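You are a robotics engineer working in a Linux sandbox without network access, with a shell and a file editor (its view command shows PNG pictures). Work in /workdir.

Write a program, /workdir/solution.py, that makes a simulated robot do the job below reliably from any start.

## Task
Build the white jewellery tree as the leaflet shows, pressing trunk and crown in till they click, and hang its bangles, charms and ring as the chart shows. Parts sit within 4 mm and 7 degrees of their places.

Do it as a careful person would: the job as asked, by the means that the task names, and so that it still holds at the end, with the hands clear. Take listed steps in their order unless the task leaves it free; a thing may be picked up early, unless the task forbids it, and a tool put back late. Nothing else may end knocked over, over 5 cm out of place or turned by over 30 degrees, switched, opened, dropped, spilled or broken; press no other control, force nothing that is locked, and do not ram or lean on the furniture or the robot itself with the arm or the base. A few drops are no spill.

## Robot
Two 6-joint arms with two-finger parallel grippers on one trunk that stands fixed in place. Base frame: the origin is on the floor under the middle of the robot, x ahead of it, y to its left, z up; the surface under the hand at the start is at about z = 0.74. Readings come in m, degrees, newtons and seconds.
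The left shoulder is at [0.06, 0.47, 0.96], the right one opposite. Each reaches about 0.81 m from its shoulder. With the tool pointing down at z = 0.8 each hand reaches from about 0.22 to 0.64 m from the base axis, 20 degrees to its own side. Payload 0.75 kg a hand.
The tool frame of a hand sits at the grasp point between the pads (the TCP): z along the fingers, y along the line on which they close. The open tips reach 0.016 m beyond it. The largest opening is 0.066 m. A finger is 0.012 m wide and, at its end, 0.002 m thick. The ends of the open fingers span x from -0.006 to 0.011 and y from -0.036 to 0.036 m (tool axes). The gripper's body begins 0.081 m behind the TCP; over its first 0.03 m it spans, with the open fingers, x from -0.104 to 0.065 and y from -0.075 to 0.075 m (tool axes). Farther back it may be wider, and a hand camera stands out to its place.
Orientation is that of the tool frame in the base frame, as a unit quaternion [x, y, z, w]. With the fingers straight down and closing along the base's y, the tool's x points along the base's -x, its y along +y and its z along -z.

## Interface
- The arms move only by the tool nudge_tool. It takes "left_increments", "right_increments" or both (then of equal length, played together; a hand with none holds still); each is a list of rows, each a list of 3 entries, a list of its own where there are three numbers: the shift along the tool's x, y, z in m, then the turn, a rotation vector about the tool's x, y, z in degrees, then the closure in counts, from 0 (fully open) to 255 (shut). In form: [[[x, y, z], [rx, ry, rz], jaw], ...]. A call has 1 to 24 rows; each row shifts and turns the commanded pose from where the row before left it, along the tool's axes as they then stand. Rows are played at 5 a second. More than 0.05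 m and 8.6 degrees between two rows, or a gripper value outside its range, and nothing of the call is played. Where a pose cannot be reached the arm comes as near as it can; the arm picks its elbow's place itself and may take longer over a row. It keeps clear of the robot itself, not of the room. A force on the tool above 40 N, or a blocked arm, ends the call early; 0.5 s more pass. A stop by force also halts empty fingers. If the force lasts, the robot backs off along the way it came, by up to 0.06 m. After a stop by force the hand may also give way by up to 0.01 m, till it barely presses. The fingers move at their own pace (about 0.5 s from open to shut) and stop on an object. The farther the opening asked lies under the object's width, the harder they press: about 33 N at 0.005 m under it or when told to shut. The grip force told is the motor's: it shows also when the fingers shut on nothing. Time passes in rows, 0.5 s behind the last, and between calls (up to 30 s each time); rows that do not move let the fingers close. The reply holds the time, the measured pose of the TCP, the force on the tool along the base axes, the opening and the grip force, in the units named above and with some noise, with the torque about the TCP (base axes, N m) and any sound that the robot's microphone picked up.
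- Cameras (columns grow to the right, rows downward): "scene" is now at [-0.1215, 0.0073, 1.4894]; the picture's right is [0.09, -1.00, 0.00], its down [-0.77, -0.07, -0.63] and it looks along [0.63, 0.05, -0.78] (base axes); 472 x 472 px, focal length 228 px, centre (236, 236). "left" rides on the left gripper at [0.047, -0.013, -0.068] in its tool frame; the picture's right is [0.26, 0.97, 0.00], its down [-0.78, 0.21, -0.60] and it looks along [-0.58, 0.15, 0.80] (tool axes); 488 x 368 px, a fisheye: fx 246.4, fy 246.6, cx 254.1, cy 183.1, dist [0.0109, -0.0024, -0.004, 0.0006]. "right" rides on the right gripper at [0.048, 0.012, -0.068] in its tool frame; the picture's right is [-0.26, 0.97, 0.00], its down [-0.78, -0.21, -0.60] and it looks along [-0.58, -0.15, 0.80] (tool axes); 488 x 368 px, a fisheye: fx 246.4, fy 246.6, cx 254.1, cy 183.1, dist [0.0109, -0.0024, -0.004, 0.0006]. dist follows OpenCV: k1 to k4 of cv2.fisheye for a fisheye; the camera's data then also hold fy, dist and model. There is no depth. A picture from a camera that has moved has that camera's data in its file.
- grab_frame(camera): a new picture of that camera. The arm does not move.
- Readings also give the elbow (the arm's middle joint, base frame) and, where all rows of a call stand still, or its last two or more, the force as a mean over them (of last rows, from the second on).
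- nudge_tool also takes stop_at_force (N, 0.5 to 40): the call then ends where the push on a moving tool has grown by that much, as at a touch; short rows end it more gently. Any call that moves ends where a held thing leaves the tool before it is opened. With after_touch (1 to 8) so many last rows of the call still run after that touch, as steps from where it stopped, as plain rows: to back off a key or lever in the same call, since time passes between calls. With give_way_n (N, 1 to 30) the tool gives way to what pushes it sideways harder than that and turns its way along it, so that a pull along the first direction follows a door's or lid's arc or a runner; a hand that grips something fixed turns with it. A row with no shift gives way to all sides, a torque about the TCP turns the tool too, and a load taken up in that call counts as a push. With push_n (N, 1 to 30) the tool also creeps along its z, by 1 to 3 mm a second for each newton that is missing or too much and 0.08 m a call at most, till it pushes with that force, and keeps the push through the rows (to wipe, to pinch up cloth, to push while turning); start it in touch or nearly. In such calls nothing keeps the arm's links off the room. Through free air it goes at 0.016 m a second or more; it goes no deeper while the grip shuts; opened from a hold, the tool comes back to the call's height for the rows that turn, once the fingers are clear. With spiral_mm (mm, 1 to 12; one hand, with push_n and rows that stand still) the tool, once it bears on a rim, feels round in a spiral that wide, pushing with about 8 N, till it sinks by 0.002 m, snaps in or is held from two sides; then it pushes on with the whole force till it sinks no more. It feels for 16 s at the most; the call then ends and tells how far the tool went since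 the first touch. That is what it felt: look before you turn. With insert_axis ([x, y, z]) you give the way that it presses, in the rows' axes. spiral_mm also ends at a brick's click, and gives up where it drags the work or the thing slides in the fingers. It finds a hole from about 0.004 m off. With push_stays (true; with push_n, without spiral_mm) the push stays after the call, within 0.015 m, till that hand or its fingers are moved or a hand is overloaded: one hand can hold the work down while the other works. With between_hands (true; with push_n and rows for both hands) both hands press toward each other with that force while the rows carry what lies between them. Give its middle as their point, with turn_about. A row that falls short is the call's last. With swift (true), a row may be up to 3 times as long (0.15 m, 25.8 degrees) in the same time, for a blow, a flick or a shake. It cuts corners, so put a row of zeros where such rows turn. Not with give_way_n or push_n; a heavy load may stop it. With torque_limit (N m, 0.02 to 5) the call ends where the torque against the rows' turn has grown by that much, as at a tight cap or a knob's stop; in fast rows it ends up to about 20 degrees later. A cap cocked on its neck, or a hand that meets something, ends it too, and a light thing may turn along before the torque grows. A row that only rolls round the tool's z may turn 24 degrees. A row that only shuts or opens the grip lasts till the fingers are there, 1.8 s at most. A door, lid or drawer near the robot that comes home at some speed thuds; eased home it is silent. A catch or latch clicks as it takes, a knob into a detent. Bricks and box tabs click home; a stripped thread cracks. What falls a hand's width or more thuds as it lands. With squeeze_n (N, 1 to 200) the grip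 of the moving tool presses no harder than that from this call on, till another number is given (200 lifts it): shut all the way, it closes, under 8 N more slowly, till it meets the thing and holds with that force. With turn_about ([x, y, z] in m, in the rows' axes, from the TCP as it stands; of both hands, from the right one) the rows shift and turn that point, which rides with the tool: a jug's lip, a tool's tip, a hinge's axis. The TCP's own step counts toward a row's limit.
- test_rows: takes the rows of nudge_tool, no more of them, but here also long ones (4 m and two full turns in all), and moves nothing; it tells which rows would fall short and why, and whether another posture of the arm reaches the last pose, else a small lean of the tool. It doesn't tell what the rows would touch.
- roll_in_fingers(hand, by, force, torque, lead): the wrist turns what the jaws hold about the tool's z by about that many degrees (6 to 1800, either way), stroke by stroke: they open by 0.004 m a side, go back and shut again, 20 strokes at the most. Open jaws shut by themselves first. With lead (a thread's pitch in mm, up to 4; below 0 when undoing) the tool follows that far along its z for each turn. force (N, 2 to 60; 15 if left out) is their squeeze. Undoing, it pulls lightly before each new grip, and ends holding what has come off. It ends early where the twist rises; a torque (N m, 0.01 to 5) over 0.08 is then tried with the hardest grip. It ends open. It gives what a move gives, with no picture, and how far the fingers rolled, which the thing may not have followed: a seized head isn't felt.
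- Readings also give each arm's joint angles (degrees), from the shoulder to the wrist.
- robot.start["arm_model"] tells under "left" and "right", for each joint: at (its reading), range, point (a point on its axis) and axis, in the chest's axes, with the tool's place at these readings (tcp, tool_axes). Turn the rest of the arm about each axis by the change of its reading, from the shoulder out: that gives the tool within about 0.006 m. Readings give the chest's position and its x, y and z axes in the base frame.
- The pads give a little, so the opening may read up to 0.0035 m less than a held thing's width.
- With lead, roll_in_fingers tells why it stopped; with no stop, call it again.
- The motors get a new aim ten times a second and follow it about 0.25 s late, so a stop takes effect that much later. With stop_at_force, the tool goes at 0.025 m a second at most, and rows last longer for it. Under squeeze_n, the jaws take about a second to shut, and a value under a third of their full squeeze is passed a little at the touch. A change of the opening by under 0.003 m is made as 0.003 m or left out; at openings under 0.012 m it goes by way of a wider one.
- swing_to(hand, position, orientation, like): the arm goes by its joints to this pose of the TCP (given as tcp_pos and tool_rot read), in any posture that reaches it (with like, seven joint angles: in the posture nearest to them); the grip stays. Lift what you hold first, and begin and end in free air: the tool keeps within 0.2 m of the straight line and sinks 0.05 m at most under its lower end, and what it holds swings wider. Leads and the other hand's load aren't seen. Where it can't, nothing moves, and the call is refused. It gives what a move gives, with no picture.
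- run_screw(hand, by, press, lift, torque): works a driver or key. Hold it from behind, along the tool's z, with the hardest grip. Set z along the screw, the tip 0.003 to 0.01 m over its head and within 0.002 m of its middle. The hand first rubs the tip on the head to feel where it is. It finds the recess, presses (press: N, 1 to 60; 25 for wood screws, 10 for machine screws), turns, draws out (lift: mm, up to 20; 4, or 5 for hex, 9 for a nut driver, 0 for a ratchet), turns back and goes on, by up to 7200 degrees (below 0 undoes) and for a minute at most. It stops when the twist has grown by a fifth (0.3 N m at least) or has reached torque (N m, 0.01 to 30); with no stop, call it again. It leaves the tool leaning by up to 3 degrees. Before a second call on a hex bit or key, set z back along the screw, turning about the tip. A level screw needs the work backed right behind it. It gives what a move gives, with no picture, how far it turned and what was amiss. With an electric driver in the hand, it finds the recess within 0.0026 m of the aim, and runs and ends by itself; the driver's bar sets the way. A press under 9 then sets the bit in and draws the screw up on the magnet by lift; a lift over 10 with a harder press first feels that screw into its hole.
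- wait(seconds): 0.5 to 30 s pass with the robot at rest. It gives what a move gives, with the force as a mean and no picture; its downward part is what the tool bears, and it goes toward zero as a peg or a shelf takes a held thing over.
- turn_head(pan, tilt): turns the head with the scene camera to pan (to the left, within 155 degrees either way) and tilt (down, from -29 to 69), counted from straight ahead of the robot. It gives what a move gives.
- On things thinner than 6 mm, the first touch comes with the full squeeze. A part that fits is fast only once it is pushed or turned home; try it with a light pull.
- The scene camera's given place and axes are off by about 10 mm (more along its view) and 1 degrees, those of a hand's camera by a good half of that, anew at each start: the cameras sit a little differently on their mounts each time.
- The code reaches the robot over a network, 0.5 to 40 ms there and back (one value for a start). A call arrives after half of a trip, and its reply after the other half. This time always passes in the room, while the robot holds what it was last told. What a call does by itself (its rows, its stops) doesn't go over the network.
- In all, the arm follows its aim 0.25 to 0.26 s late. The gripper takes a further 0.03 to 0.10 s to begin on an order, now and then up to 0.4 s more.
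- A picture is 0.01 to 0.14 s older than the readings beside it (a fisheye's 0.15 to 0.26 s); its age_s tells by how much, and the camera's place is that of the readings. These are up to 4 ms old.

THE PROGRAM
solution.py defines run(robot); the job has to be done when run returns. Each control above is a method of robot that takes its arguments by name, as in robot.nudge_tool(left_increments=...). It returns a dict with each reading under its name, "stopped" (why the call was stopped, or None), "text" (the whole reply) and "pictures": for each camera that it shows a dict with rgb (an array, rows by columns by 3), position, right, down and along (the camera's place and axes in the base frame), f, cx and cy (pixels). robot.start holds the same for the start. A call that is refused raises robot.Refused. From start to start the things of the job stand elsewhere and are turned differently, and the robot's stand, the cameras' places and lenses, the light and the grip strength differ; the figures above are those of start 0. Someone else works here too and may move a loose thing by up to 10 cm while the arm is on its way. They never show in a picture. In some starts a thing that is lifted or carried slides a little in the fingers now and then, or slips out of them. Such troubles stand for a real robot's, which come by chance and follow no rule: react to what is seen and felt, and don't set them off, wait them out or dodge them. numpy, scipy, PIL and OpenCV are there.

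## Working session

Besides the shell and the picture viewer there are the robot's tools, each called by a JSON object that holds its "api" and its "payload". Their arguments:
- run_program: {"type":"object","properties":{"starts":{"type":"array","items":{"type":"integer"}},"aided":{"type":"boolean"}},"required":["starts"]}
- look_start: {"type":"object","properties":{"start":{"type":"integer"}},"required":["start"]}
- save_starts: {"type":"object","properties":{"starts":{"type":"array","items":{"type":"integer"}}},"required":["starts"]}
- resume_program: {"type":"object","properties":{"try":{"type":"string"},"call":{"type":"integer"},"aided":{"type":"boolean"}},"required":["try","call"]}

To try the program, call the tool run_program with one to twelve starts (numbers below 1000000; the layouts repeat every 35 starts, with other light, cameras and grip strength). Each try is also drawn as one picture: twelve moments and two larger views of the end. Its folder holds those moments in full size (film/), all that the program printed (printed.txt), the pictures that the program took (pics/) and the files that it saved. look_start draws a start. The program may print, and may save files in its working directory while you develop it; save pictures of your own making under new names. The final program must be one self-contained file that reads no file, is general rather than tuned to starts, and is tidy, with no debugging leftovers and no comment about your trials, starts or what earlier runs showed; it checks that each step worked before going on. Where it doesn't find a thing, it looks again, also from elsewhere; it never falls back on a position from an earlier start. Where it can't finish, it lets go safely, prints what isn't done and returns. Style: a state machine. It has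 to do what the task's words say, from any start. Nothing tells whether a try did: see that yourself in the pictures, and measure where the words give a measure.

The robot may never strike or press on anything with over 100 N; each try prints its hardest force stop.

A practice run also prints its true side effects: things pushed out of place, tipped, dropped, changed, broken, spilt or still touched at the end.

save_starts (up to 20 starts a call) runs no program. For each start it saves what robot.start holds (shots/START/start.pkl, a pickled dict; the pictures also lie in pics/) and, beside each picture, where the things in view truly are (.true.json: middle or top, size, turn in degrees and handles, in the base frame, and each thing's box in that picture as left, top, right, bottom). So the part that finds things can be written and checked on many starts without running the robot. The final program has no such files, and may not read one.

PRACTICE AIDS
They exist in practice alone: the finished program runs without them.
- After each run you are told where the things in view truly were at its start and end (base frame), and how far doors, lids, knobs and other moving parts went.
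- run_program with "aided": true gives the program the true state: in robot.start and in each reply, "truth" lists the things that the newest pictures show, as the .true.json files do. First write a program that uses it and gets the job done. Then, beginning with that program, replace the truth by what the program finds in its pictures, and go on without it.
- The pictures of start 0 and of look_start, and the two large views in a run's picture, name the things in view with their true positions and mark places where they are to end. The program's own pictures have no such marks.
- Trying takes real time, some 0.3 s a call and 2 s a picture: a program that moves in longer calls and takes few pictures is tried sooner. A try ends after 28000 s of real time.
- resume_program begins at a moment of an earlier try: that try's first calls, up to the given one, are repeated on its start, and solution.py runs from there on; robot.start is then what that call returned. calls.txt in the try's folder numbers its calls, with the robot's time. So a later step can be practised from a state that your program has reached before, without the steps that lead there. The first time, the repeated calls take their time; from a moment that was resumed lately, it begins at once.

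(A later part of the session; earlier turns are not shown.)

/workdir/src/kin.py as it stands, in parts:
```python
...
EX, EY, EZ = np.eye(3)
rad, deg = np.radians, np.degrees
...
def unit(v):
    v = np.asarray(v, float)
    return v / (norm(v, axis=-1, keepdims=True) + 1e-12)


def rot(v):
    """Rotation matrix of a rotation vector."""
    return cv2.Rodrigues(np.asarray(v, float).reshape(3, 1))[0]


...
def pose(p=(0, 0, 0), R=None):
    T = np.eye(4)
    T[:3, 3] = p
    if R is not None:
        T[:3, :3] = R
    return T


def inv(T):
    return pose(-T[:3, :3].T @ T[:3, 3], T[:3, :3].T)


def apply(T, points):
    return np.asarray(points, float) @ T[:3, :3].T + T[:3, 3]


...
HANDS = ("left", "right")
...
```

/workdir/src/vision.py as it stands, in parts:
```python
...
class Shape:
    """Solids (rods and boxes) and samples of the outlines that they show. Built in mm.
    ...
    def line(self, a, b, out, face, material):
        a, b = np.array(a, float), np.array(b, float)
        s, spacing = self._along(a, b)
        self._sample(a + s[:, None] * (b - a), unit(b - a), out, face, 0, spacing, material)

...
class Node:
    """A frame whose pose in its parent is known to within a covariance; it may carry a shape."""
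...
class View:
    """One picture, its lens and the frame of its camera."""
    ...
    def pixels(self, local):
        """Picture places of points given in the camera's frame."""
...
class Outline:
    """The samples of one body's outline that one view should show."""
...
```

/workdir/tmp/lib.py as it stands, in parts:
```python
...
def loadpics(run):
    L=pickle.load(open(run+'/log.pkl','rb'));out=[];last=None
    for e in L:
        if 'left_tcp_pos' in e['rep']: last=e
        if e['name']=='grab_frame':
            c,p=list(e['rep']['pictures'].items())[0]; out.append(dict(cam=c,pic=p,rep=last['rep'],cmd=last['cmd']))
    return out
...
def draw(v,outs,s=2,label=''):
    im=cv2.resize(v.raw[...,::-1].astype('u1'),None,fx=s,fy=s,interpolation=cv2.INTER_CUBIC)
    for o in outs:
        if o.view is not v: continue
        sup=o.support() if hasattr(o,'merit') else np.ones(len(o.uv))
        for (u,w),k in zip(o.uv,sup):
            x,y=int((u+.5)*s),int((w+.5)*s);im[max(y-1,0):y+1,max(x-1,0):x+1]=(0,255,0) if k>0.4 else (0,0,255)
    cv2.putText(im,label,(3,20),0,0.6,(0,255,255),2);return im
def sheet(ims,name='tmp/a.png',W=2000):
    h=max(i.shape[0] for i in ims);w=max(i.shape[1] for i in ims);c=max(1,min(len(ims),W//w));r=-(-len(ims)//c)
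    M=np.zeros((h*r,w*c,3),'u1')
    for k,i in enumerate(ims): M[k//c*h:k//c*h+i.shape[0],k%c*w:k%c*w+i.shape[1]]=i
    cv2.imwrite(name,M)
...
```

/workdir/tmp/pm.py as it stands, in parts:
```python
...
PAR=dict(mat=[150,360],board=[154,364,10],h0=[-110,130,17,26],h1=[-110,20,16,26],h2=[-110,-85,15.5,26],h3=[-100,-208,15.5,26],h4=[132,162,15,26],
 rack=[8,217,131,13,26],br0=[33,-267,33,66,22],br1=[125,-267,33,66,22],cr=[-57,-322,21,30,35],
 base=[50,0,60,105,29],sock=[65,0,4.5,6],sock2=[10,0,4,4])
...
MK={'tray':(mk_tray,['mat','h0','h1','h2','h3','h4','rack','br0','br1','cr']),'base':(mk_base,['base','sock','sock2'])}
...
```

```bash
cd /workdir; ls runs runs/007_start13 runs/007_start9 | head -40; cat tmp/sheet.py; python3 -c "
import json,glob
f=sorted(glob.glob('shots/6/*.json')+glob.glob('shots/6/pics/*.json'));print(f)
for g in f:
    if 'true' in g: print(g, open(g).read()[:1500])
"
```

```text
runs:
002_start1
004_start0
005_start41
005_start6
006_start6
007_start13
007_start9

runs/007_start13:
calls.txt
cams.pkl
film
film.png
log.pkl
out.txt
pics
printed.txt
solution.py

runs/007_start9:
calls.txt
cams.pkl
film
film.png
log.pkl
out.txt
pics
printed.txt
solution.py
import sys,pickle,numpy as np,cv2
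L=pickle.load(open(sys.argv[1]+'/log.pkl','rb'))
print(L[0]['wall']%10000,L[-1]['wall']-L[0]['wall'])
P=[list(e['rep']['pictures'].values())[0] for e in L if e['name']=='grab_frame']
print(len(P))
s=float(sys.argv[2]);ids=eval(sys.argv[3]);ims=[]
for i in ids:
    im=cv2.resize(P[i]['rgb'][:368,:,::-1],(int(488*s),int(368*s)),interpolation=cv2.INTER_CUBIC if s>1 else cv2.INTER_AREA);cv2.putText(im,str(i),(3,20),0,0.7,(0,255,255),2);ims.append(im)
c=int(2000//(488*s))
while len(ims)%c: ims.append(ims[0]*0)
cv2.imwrite('tmp/a.png',np.vstack([np.hstack(ims[i:i+c]) for i in range(0,len(ims),c)]))
if len(sys.argv)>4:
  T={}
  for e in L:
    for t in e['rep'].get('truth',[]) or []:
        t=dict(t);t.pop('box',None);T[t['name']]=t
  for t in T.values(): print(t)
['shots/6/pics/000_left.json', 'shots/6/pics/000_left.true.json', 'shots/6/pics/000_right.json', 'shots/6/pics/000_right.true.json', 'shots/6/pics/000_scene.json', 'shots/6/pics/000_scene.true.json']
shots/6/pics/000_left.true.json {"time_s": 0.0, "things": [{"name": "long bough", "centre": [0.341, 0.331, 0.789], "size": [0.144, 0.018, 0.08], "yaw": 90.0, "tilt": 4, "foot_top_z": [0.744, 0.833], "box": [133, -21, 253, 32]}, {"name": "purple resin bangle", "centre": [0.575, -0.165, 0.783], "size": [0.065, 0.065, 0.012], "yaw": 0.0, "tilt": 90, "foot_top_z": [0.745, 0.821], "box": [-23, 119, -17, 135]}, {"name": "long bough", "centre": [0.388, 0.331, 0.789], "size": [0.144, 0.018, 0.08], "yaw": 90.0, "tilt": 4, "foot_top_z": [0.744, 0.833], "box": [129, 13, 242, 67]}, {"name": "teal resin bangle", "centre": [0.575, -0.217, 0.783], "size": [0.065, 0.065, 0.012], "yaw": 0.0, "tilt": 90, "foot_top_z": [0.745, 0.821]}, {"name": "medium bough", "centre": [0.435, 0.322, 0.789], "size": [0.126, 0.018, 0.08], "yaw": 90.0, "tilt":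 4, "foot_top_z": [0.745, 0.833], "box": [127, 48, 219, 96]}, {"name": "red resin bangle", "centre": [0.575, -0.269, 0.783], "size": [0.065, 0.065, 0.012], "yaw": 0.0, "tilt": 90, "foot_top_z": [0.745, 0.821]}, {"name": "medium bough", "centre": [0.482, 0.322, 0.789], "size": [0.126, 0.018, 0.08], "yaw": 90.0, "tilt": 4, "foot_top_z": [0.745, 0.833], "box": [126, 80, 212, 126]}, {"name": "yellow resin bangle", "centre": [0.483, -0.165, 0.783], "size": [0.065, 0.065, 0.012], "yaw": 0.0, "tilt": 90, "foot_top_z": [0.745, 0.821]}, {"name": "short bough", "centre": [0.528, 0.313, 0.79], "size": [0.107, 0.016, 0.08], "yaw": 90.0, "tilt": 4, "foot_top_z": [0.746, 0.833], "box": [126, 113, 191, 
shots/6/pics/000_right.true.json {"time_s": 0.0, "things": [{"name": "long bough", "centre": [0.341, 0.331, 0.789], "size": [0.144, 0.018, 0.08], "yaw": 90.0, "tilt": 4, "foot_top_z": [0.744, 0.833], "box": [442, -9, 515, 57]}, {"name": "purple resin bangle", "centre": [0.575, -0.165, 0.783], "size": [0.065, 0.065, 0.012], "yaw": 0.0, "tilt": 90, "foot_top_z": [0.745, 0.821], "box": [212, 211, 234, 251]}, {"name": "long bough", "centre": [0.388, 0.331, 0.789], "size": [0.144, 0.018, 0.08], "yaw": 90.0, "tilt": 4, "foot_top_z": [0.744, 0.833], "box": [446, 19, 524, 90]}, {"name": "teal resin bangle", "centre": [0.575, -0.217, 0.783], "size": [0.065, 0.065, 0.012], "yaw": 0.0, "tilt": 90, "foot_top_z": [0.745, 0.821], "box": [184, 218, 208, 256]}, {"name": "medium bough", "centre": [0.435, 0.322, 0.789], "size": [0.126, 0.018, 0.08], "yaw": 90.0, "tilt": 4, "foot_top_z": [0.745, 0.833], "box": [451, 54, 529, 115]}, {"name": "red resin bangle", "centre": [0.575, -0.269, 0.783], "size": [0.065, 0.065, 0.012], "yaw": 0.0, "tilt": 90, "foot_top_z": [0.745, 0.821], "box": [159, 225, 185, 261]},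 {"name": "medium bough", "centre": [0.482, 0.322, 0.789], "size": [0.126, 0.018, 0.08], "yaw": 90.0, "tilt": 4, "foot_top_z": [0.745, 0.833], "box": [454, 91, 524, 135]}, {"name": "yellow resin bangle", "centre": [0.483, -0.165, 0.783], "size": [0.065, 0.065, 0.012], "yaw": 0.0, "tilt": 90, "foot_top_z": [0.745, 0.821], "box": [186, 166, 213, 213]}, {"name": "short bough", "centre": [0.528, 0.313, 0.79], "size": [0.107, 0.01
shots/6/pics/000_scene.true.json {"time_s": 0.0, "things": [{"name": "long bough", "centre": [0.341, 0.331, 0.789], "size": [0.144, 0.018, 0.08], "yaw": 90.0, "tilt": 4, "foot_top_z": [0.744, 0.833], "box": [143, 220, 182, 232]}, {"name": "purple resin bangle", "centre": [0.575, -0.165, 0.783], "size": [0.065, 0.065, 0.012], "yaw": 0.0, "tilt": 90, "foot_top_z": [0.745, 0.821], "box": [286, 184, 291, 199]}, {"name": "long bough", "centre": [0.388, 0.331, 0.789], "size": [0.144, 0.018, 0.08], "yaw": 90.0, "tilt": 4, "foot_top_z": [0.744, 0.833], "box": [147, 210, 185, 222]}, {"name": "teal resin bangle", "centre": [0.575, -0.217, 0.783], "size": [0.065, 0.065, 0.012], "yaw": 0.0, "tilt": 90, "foot_top_z": [0.745, 0.821], "box": [298, 185, 304, 200]}, {"name": "medium bough", "centre": [0.435, 0.322, 0.789], "size": [0.126, 0.018, 0.08], "yaw": 90.0, "tilt": 4, "foot_top_z": [0.745, 0.833], "box": [155, 201, 188, 213]}, {"name": "red resin bangle", "centre": [0.575, -0.269, 0.783], "size": [0.065, 0.065, 0.012], "yaw": 0.0, "tilt": 90, "foot_top_z": [0.745, 0.821], "box": [309, 186, 316, 201]}, {"name": "medium bough", "centre": [0.482, 0.322, 0.789], "size": [0.126, 0.018, 0.08], "yaw": 90.0, "tilt": 4, "foot_top_z": [0.745, 0.833], "box": [158, 192, 190, 205]}, {"name": "yellow resin bangle", "centre": [0.483, -0.165, 0.783], "size": [0.065, 0.065,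 0.012], "yaw": 0.0, "tilt": 90, "foot_top_z": [0.745, 0.821], "box": [287, 200, 292, 216]}, {"name": "short bough", "centre": [0.528, 0.313, 0.79], "size": [0.107
```

View /workdir/start0/pics/000_scene.png

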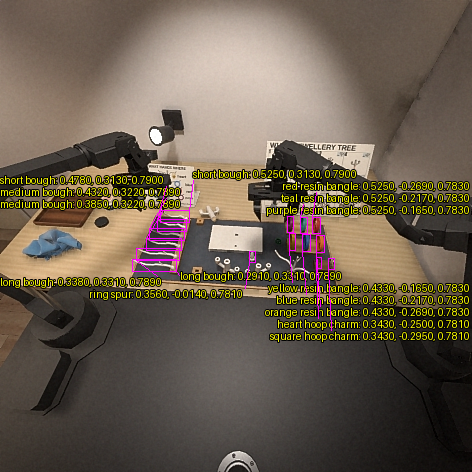

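```bash
cd /workdir; python3 tmp/sheet.py runs/007_start13 0.8 'range(0,30)' ; cp tmp/a.png tmp/b.png;  python3 tmp/sheet.py runs/007_start13 1 'range(26,40)' 1
```

```text
4581.223979949951 148.1500825881958
40
4581.223979949951 148.1500825881958
40
{'name': 'long bough', 'centre': [0.438, 0.231, 0.789], 'size': [0.144, 0.018, 0.08], 'yaw': 90.0, 'tilt': 4, 'foot_top_z': [0.744, 0.833]}
{'name': 'purple resin bangle', 'centre': [0.625, -0.265, 0.783], 'size': [0.065, 0.065, 0.012], 'yaw': 0.0, 'tilt': 90, 'foot_top_z': [0.745, 0.821]}
{'name': 'teal resin bangle', 'centre': [0.625, -0.317, 0.783], 'size': [0.065, 0.065, 0.012], 'yaw': 0.0, 'tilt': 90, 'foot_top_z': [0.745, 0.821]}
{'name': 'medium bough', 'centre': [0.532, 0.222, 0.789], 'size': [0.126, 0.018, 0.08], 'yaw': 90.0, 'tilt': 4, 'foot_top_z': [0.745, 0.833]}
{'name': 'red resin bangle', 'centre': [0.625, -0.369, 0.783], 'size': [0.065, 0.065, 0.012], 'yaw': 0.0, 'tilt': 90, 'foot_top_z': [0.745, 0.821]}
{'name': 'yellow resin bangle', 'centre': [0.533, -0.265, 0.783], 'size': [0.065, 0.065, 0.012], 'yaw': 0.0, 'tilt': 90, 'foot_top_z': [0.745, 0.821]}
{'name': 'short bough', 'centre': [0.625, 0.213, 0.79], 'size': [0.107, 0.016, 0.08], 'yaw': 90.0, 'tilt': 4, 'foot_top_z': [0.746, 0.833]}
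{'name': 'blue resin bangle', 'centre': [0.533, -0.317, 0.783], 'size': [0.065, 0.065, 0.012], 'yaw': 0.0, 'tilt': 90, 'foot_top_z': [0.745, 0.821]}
{'name': 'orange resin bangle', 'centre': [0.533, -0.369, 0.783], 'size': [0.065, 0.065, 0.012], 'yaw': 0.0, 'tilt': 90, 'foot_top_z': [0.745, 0.821]}
{'name': 'heart hoop charm', 'centre': [0.443, -0.35, 0.781], 'size': [0.032, 0.06, 0.004], 'yaw': 0.0, 'tilt': 90, 'foot_top_z': [0.751, 0.811]}
{'name': 'square hoop charm', 'centre': [0.443, -0.395, 0.781], 'size': [0.032, 0.06, 0.004], 'yaw': 0.0, 'tilt': 90, 'foot_top_z': [0.751, 0.811]}
{'name': 'green resin ring', 'centre': [0.632, -0.149, 0.756], 'size': [0.025, 0.025, 0.01], 'yaw': -97.0, 'tilt': 0, 'foot_top_z': [0.751, 0.761]}
{'name': 'long trunk piece', 'centre': [0.39, 0.08, 0.804], 'size': [0.086, 0.048, 0.105], 'yaw': -90.0, 'tilt': 0, 'foot_top_z': [0.752, 0.857]}
{'name': 'ring spur', 'centre': [0.683, 0.151, 0.77], 'size': [0.024, 0.024, 0.061], 'yaw': 174.0, 'tilt': 0, 'foot_top_z': [0.74, 0.801]}
{'name': 'medium trunk piece', 'centre': [0.39, -0.03, 0.797], 'size': [0.085, 0.05, 0.09], 'yaw': -90.0, 'tilt': 0, 'foot_top_z': [0.752, 0.842]}
```

View /workdir/tmp/b.png

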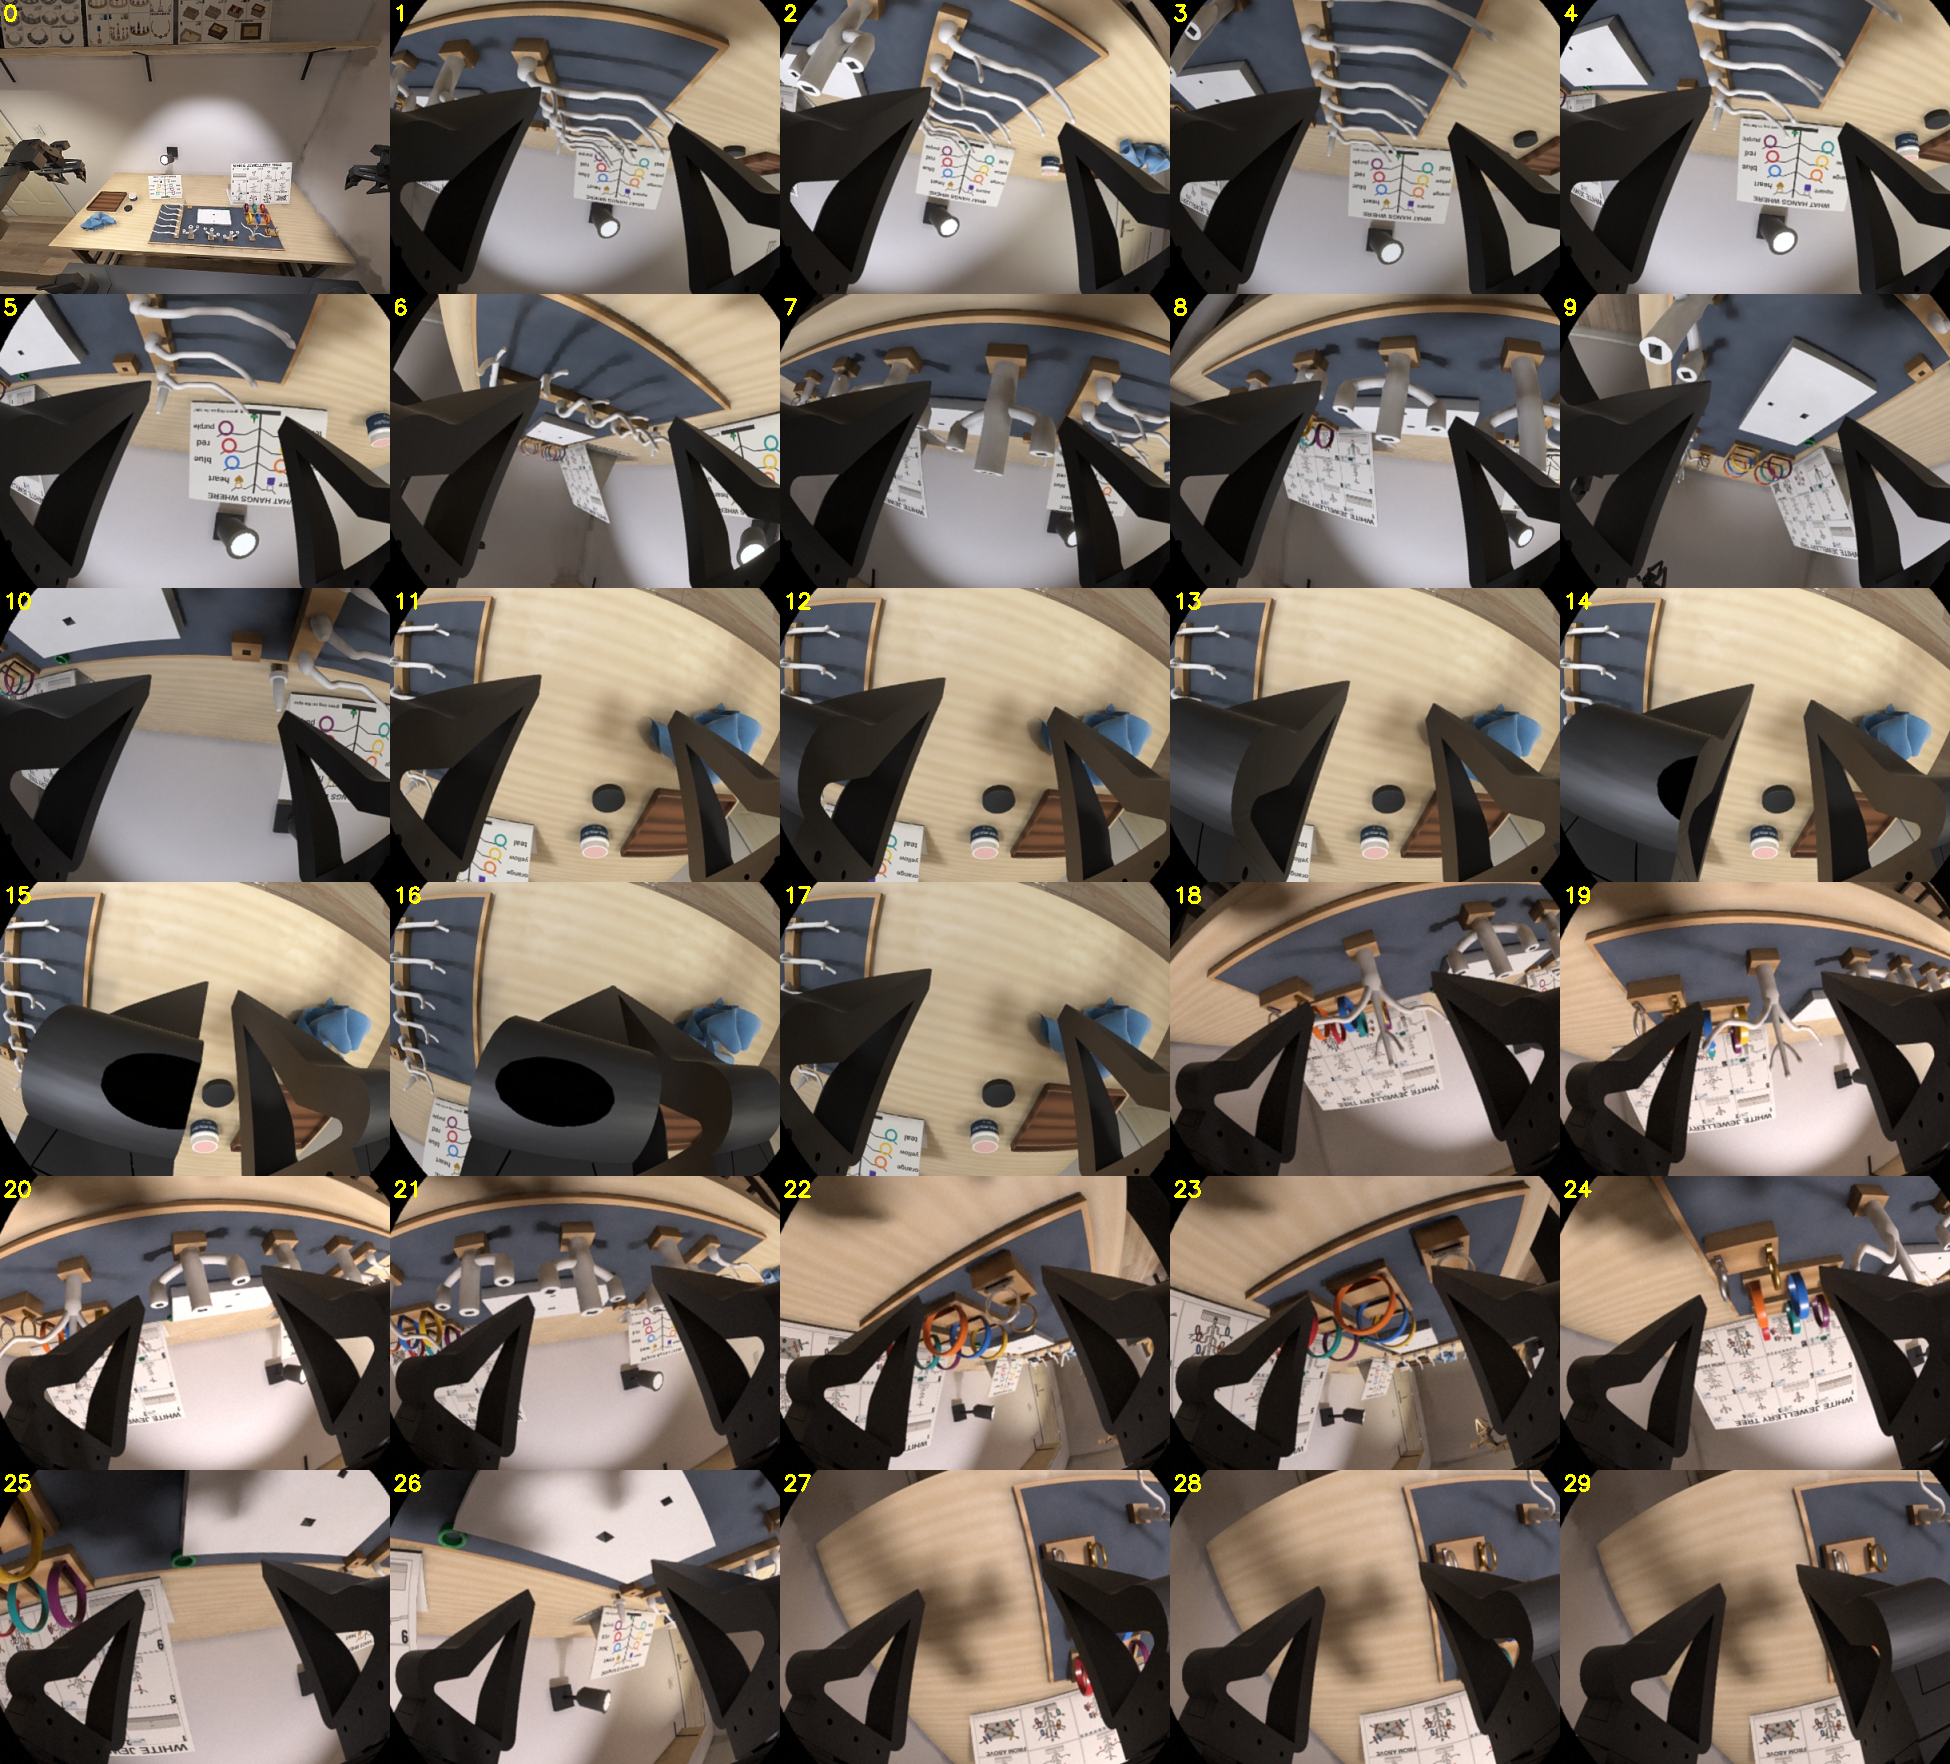

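View /workdir/tmp/a.png

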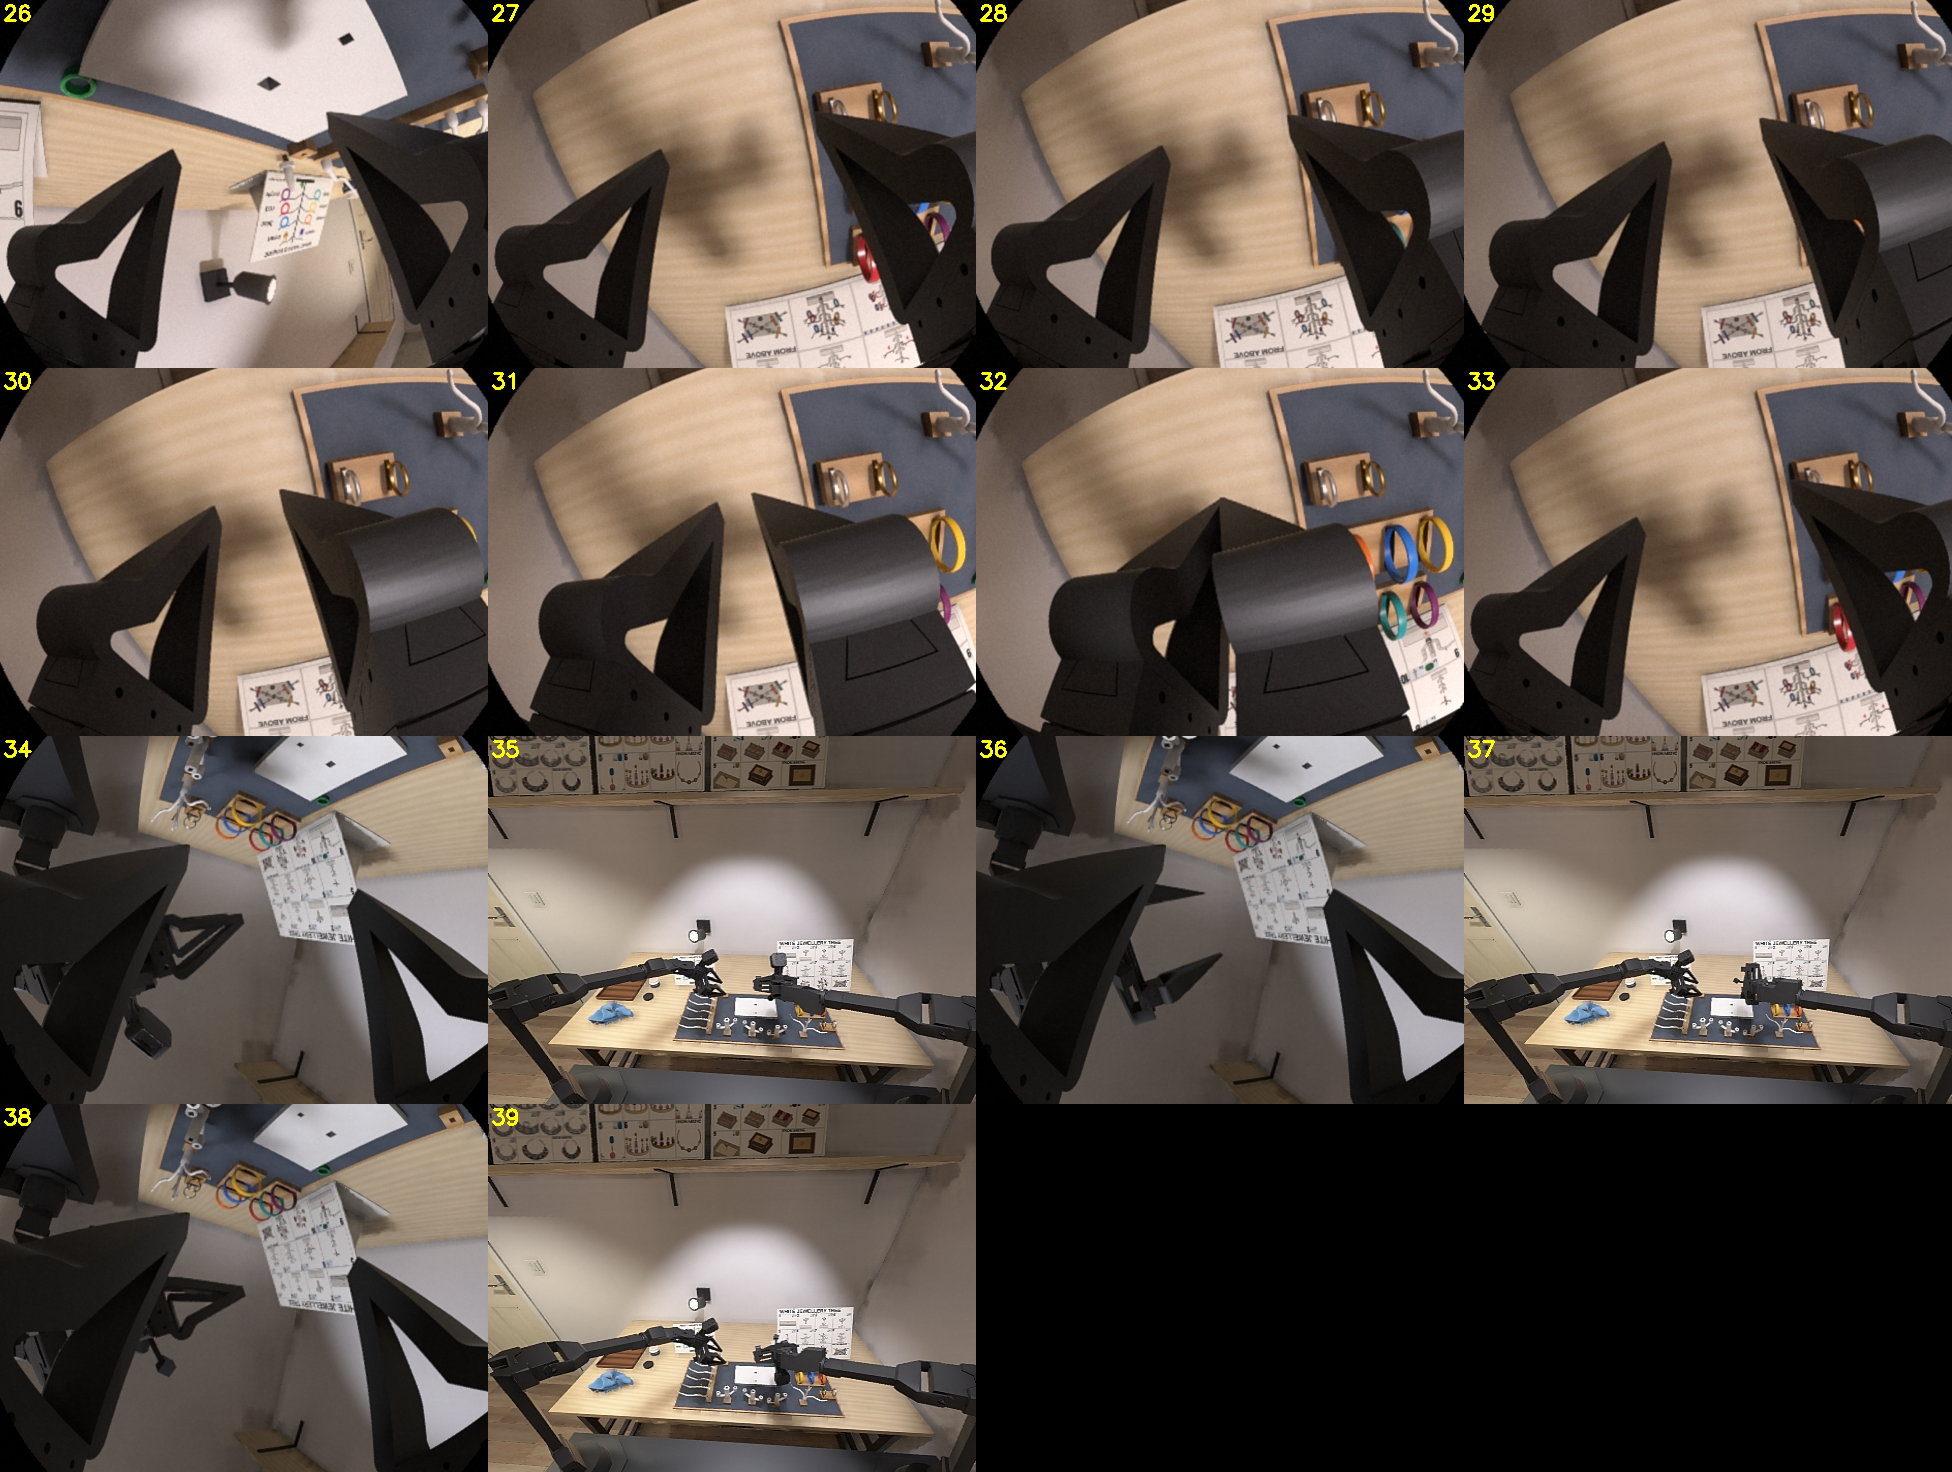

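```bash
cd /workdir; cat > tmp/t.py <<'E'
exec(open('tmp/lib.py').read())
P=loadpics('runs/007_start13')
ims=[]
for i in (27,30,11,14):
    p=P[i];print(i,p['cam'],p['rep'][p['cam']+'_opening'])
    im=(np.clip(p['pic']['rgb'][...,::-1]/140.,0,1)**0.6*255).astype('u1')
    im=cv2.resize(im,None,fx=2,fy=2,interpolation=cv2.INTER_CUBIC)
    ims.append(im)
sheet(ims)
print([(p['cam'],p['rep'][p['cam']+'_opening']) for p in P[11:18]])
E
python3 tmp/t.py
```

```text
27 right 0.0661
30 right 0.027
11 left 0.0661
14 left 0.027
[('left', 0.0661), ('left', 0.0531), ('left', 0.04), ('left', 0.027), ('left', 0.0139), ('left', 0.0), ('left', 0.0658)]
```

View /workdir/tmp/a.png

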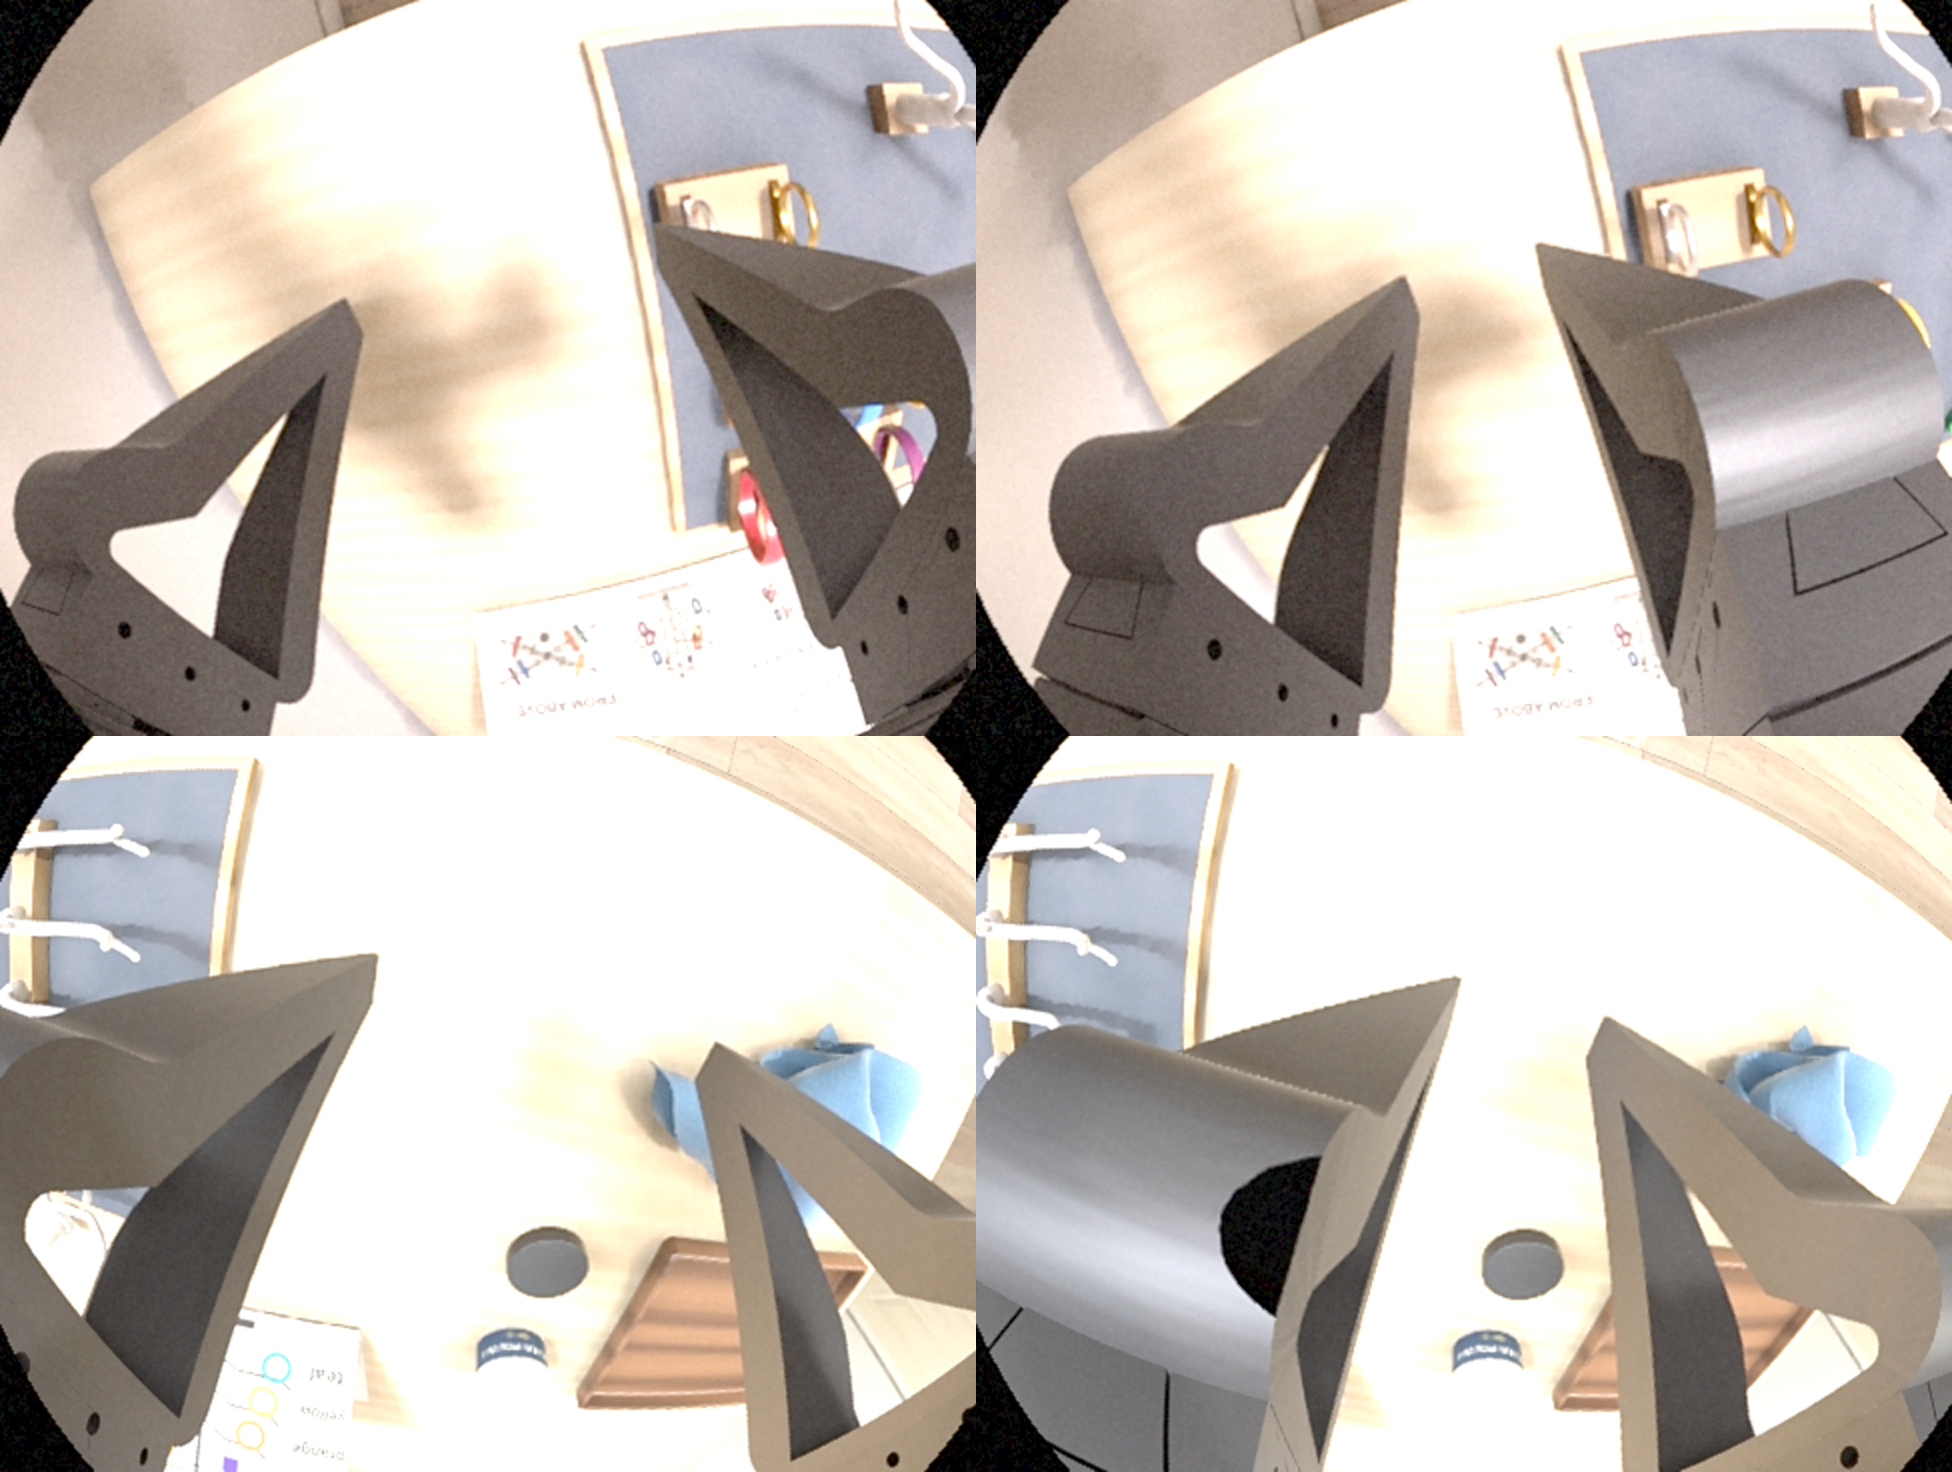

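```bash
cd /workdir; cat tmp/k.py; cat > tmp/t.py <<'E'
exec(open('tmp/lib.py').read())
from scipy.optimize import least_squares
P=loadpics('runs/007_start13')
obs={(27,-1):dict(A=(346,299),B=(364,337),C=(326,375),D=(278,680),E=(125,630),F=(190,673),G=(246,705),H=(175,447)),
(27,1):dict(A=(656,226),B=(659,270),C=(694,292),D=(832,618),E=(953,539),F=(902,604),G=(865,648),H=(828,310)),
(30,-1):dict(A=(1406,276),B=(1419,316),C=(1393,352),D=(1362,690),E=(1215,649),F=(1283,692),G=(1335,720),H=(1262,425)),
(30,1):dict(A=(1537,245),B=(1543,287),C=(1558,313),D=(1669,655)),
(11,-1):dict(A=(377,955),B=(374,999),C=(334,1033),D=(181,1417),F=(93,1423),G=(144,1455),H=(162,1062)),
(11,1):dict(A=(715,1043),B=(696,1080),C=(741,1125),D=(793,1461),F=(893,1459),H=(925,1212)),
(14,-1):dict(A=(1460,979),B=(1455,1022)),(14,1):dict(A=(1604,1017),B=(1587,1056),C=(1621,1097),F=(1849,1456),H=(1795,1190))}
M={'left':pose(np.array([47.4,-12.55,-67.34])/1e3,rot(rad([-31.156,-23.98,72.45]))),'right':pose(np.array([47.4,12.5,-67.7])/1e3,rot(rad([-25.70,-33.38,100.82])))}
V={i:View(P[i]['pic']) for i in (11,14,27,30)}
names='ABCDEFGH';x0=np.array([[9.5,16],[-2.5,16],[3,0],[-15,-60],[15,-70],[0,-70],[-10,-70],[20,-30]],float)
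def res(x):
    r=[x[16:19]/5,x[19:22]/1.5,x[22:25]/5,x[25:28]/1.5,[(x[1]-16)/.1,(x[3]-16)/.1,(x[0]+x[2]-6.8)/.1]]
    for (i,s),d in obs.items():
        h=P[i]['cam'];k=16+6*HANDS.index(h);T=M[h]@pose(x[k:k+3]/1e3,rot(rad(x[k+3:k+6])))
        for n,uv in d.items():
            j=names.index(n);p=np.array([x[2*j],s*(P[i]['rep'][h+'_opening']*500+x[28]+x[29]*x[2*j+1]/100),x[2*j+1]])/1e3
            r.append((V[i].pixels(apply(inv(T),p))-((np.array(uv)%[976,736])/2-.5))/.5)
    return np.concatenate(r)
s=least_squares(res,np.r_[x0.ravel(),np.zeros(14)],loss='soft_l1')
print(s.x[:16].reshape(-1,2),s.x[16:],np.std(s.fun))
E
python3 tmp/t.py
```

```text
exec(open('tmp/lib.py').read())
from scipy.optimize import least_squares
D=pickle.load(open('tmp/kd.pkl','rb'))
for (run,h),L in D.items():
    Q=np.array([d['q'] for d in L]);el,wr,fo,T=chain(h,Q)
    up=axis_turns(2,SIDE[h]*Q[:,0])@axis_turns(1,Q[:,1])
    A=np.concatenate([np.broadcast_to(np.eye(3),up.shape),up,fo[...,2:],T[:,:3,:3]],2).reshape(-1,10)
    b=(np.array([d['tcp'][:3,3] for d in L])-T[:,:3,3]).ravel()*1e3
    x=np.linalg.solve(A.T@A+np.eye(10)*.3,A.T@b);print(run,h,x,(A@x-b).std())
    E=np.array([d['q']-min(postures(h,d['cmd'],-1),key=lambda q:norm(q-d['q'])) for d in L])
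    tau=np.array([jacobian(h,d['q']).T@np.r_[d['F'],d['M']] for d in L])
    for j in range(6):
        k=np.polyfit(tau[:,j],deg(E[:,j]),1);print('  j',j,'tau range',np.percentile(tau[:,j],[5,95]),'deg/Nm',k,'res',(np.polyval(k,tau[:,j])-deg(E[:,j])).std().round(2))
    if 'start6' in run:
        K=np.array([43,265,227,78,37,10.4])
        for d,t in list(zip(L,tau))[::3]:
            C=forward(h,d['q']-t/K);print(np.round(deg(d['q']-min(postures(h,d['cmd'],-1),key=lambda q:norm(q-d['q']))),1),np.round(t,2))
[[  8.065  15.995]
 [ -1.264  16.006]
 [  2.05   -1.939]
 [-17.345 -54.932]
 [ 11.801 -61.47 ]
 [ -0.174 -61.432]
 [-12.322 -61.396]
 [ 19.019 -38.066]] [ -6.693   2.183   4.664  -0.022  -0.232  -0.054   1.371   4.643  -5.406   0.313  -0.12   -0.289   1.691 -10.096] 8.959553272524863
```

```bash
cd /workdir; cat >> tmp/t.py <<'E'
k=15
for (i,sd),d in obs.items():
    print(i,sd,{n:np.round(s.fun[k+2*j:k+2*j+2]*.5,1).tolist() for j,n in enumerate(d)});k+=2*len(d)
E
python3 tmp/t.py | tail -8
```

```text
27 -1 {'A': [0.0, 0.5], 'B': [-0.6, -1.1], 'C': [0.1, -0.9], 'D': [0.3, -0.2], 'E': [-0.1, 0.0], 'F': [0.2, 0.3], 'G': [0.3, 0.1], 'H': [-1.0, -0.7]}
27 1 {'A': [-0.7, 0.1], 'B': [0.3, -1.3], 'C': [-0.2, 0.3], 'D': [0.7, 0.8], 'E': [-0.7, -0.1], 'F': [0.4, -0.1], 'G': [0.2, -0.5], 'H': [-1.0, 1.1]}
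30 -1 {'A': [-0.3, 0.6], 'B': [0.3, -0.6], 'C': [0.2, -0.0], 'D': [0.4, -1.2], 'E': [-0.3, 0.2], 'F': [-0.1, 0.0], 'G': [0.2, 0.2], 'H': [-0.2, -0.7]}
30 1 {'A': [-1.0, 0.5], 'B': [0.6, -0.3], 'C': [1.6, 1.0], 'D': [-0.1, 2.1]}
11 -1 {'A': [0.2, 0.3], 'B': [-1.5, 1.5], 'C': [-0.1, -0.9], 'D': [-1.1, -0.1], 'F': [0.1, -0.3], 'G': [-0.3, 0.0], 'H': [3.9, 0.2]}
11 1 {'A': [0.3, -0.7], 'B': [-0.2, -0.5], 'C': [-0.0, -0.9], 'D': [-0.1, -2.0], 'F': [0.7, -2.4], 'H': [-0.1, -0.1]}
14 -1 {'A': [0.7, -0.0], 'B': [-2.6, 1.1]}
14 1 {'A': [0.1, -0.7], 'B': [-0.2, 0.4], 'C': [0.5, 1.7], 'F': [-43.0, 17.3], 'H': [2.8, 2.7]}
```

```bash
cd /workdir; sed -i 's/F=(1849,1456)/E=(1849,1456)/' tmp/t.py; cat >> tmp/t.py <<'E'
x=s.x
pickle.dump({h:M[h]@pose(x[16+6*k:19+6*k]/1e3,rot(rad(x[19+6*k:22+6*k]))) for k,h in enumerate(HANDS)},open('tmp/m13.pkl','wb'))
E
python3 tmp/t.py | head -8
cat > tmp/fm.py <<'E'
exec(open('tmp/lib.py').read());exec(open('tmp/pm.py').read())
for k,v in dict(fa=[8,-1.3,1.7,10,-22,-55],fo=[8,0.7,11.5,7.5,15,14.5,18,20],fb=[19,-52,10,27]).items(): PAR.setdefault(k,v)
def mk_finger(p,k):
    s=Shape(2);a=p['fa'];o=p['fo'];b=p['fb'];F=lambda x,z:np.array([x,k*(a[2]-a[3]*z/100),z])
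    s.line(F(a[0],16),F(a[1],16),EZ,-k*EY,DARK)
    s.line(F(a[1],16),F(a[4],-50),unit([-1,-k,0]),0,DARK)
    Q=[(o[2*i],k*o[2*i+1],z) for i,z in enumerate((16,0,-15,-28))]
    for i in range(3): s.line(Q[i],Q[i+1],unit([1,k,1]),0,DARK)
    s.rod((b[0],k*7,b[1]),(b[0],k*b[3],b[1]),b[2],material=DARK)
    return s
for k in(1,-1): MK[f'f{k}']=(lambda p,k=k:mk_finger(p,k),['fa','fo','fb'])
MOUNT={'left':pose(np.array([47.4,-12.55,-67.34])/1e3,rot(rad([-31.156,-23.98,72.45]))),'right':pose(np.array([47.4,12.5,-67.7])/1e3,rot(rad([-25.70,-33.38,100.82])))}
def fingers(op): return [Node(pose([0,k*op/2,0]),mk_finger(PAR,k),name=f'f{k}') for k in (1,-1)]
E
cat > tmp/t2.py <<'E'
exec(open('tmp/fm.py').read())
P=loadpics('runs/007_start13');M=pickle.load(open('tmp/m13.pkl','rb'));ims=[]
for i in (27,30,11,15):
    p=P[i];v=View(p['pic'],Node(M[p['cam']]));B=fingers(p['rep'][p['cam']+'_opening'])
    ims.append(draw(v,[Outline(v,b,B) for b in B],1.5))
sheet(ims,W=1500)
E
python3 tmp/t2.py
```

```text
[[  8.111  15.992]
 [ -1.31   16.01 ]
 [  2.125  -2.136]
 [-17.038 -55.408]
 [ 12.019 -61.935]
 [ -0.007 -61.885]
 [-12.071 -61.853]
 [ 19.278 -38.324]] [-6.024  2.075  4.309 -0.116 -0.652 -0.021  1.33   4.842 -5.838  0.374 -0.112 -0.29   1.72  -9.813] 1.6651937328735247
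```

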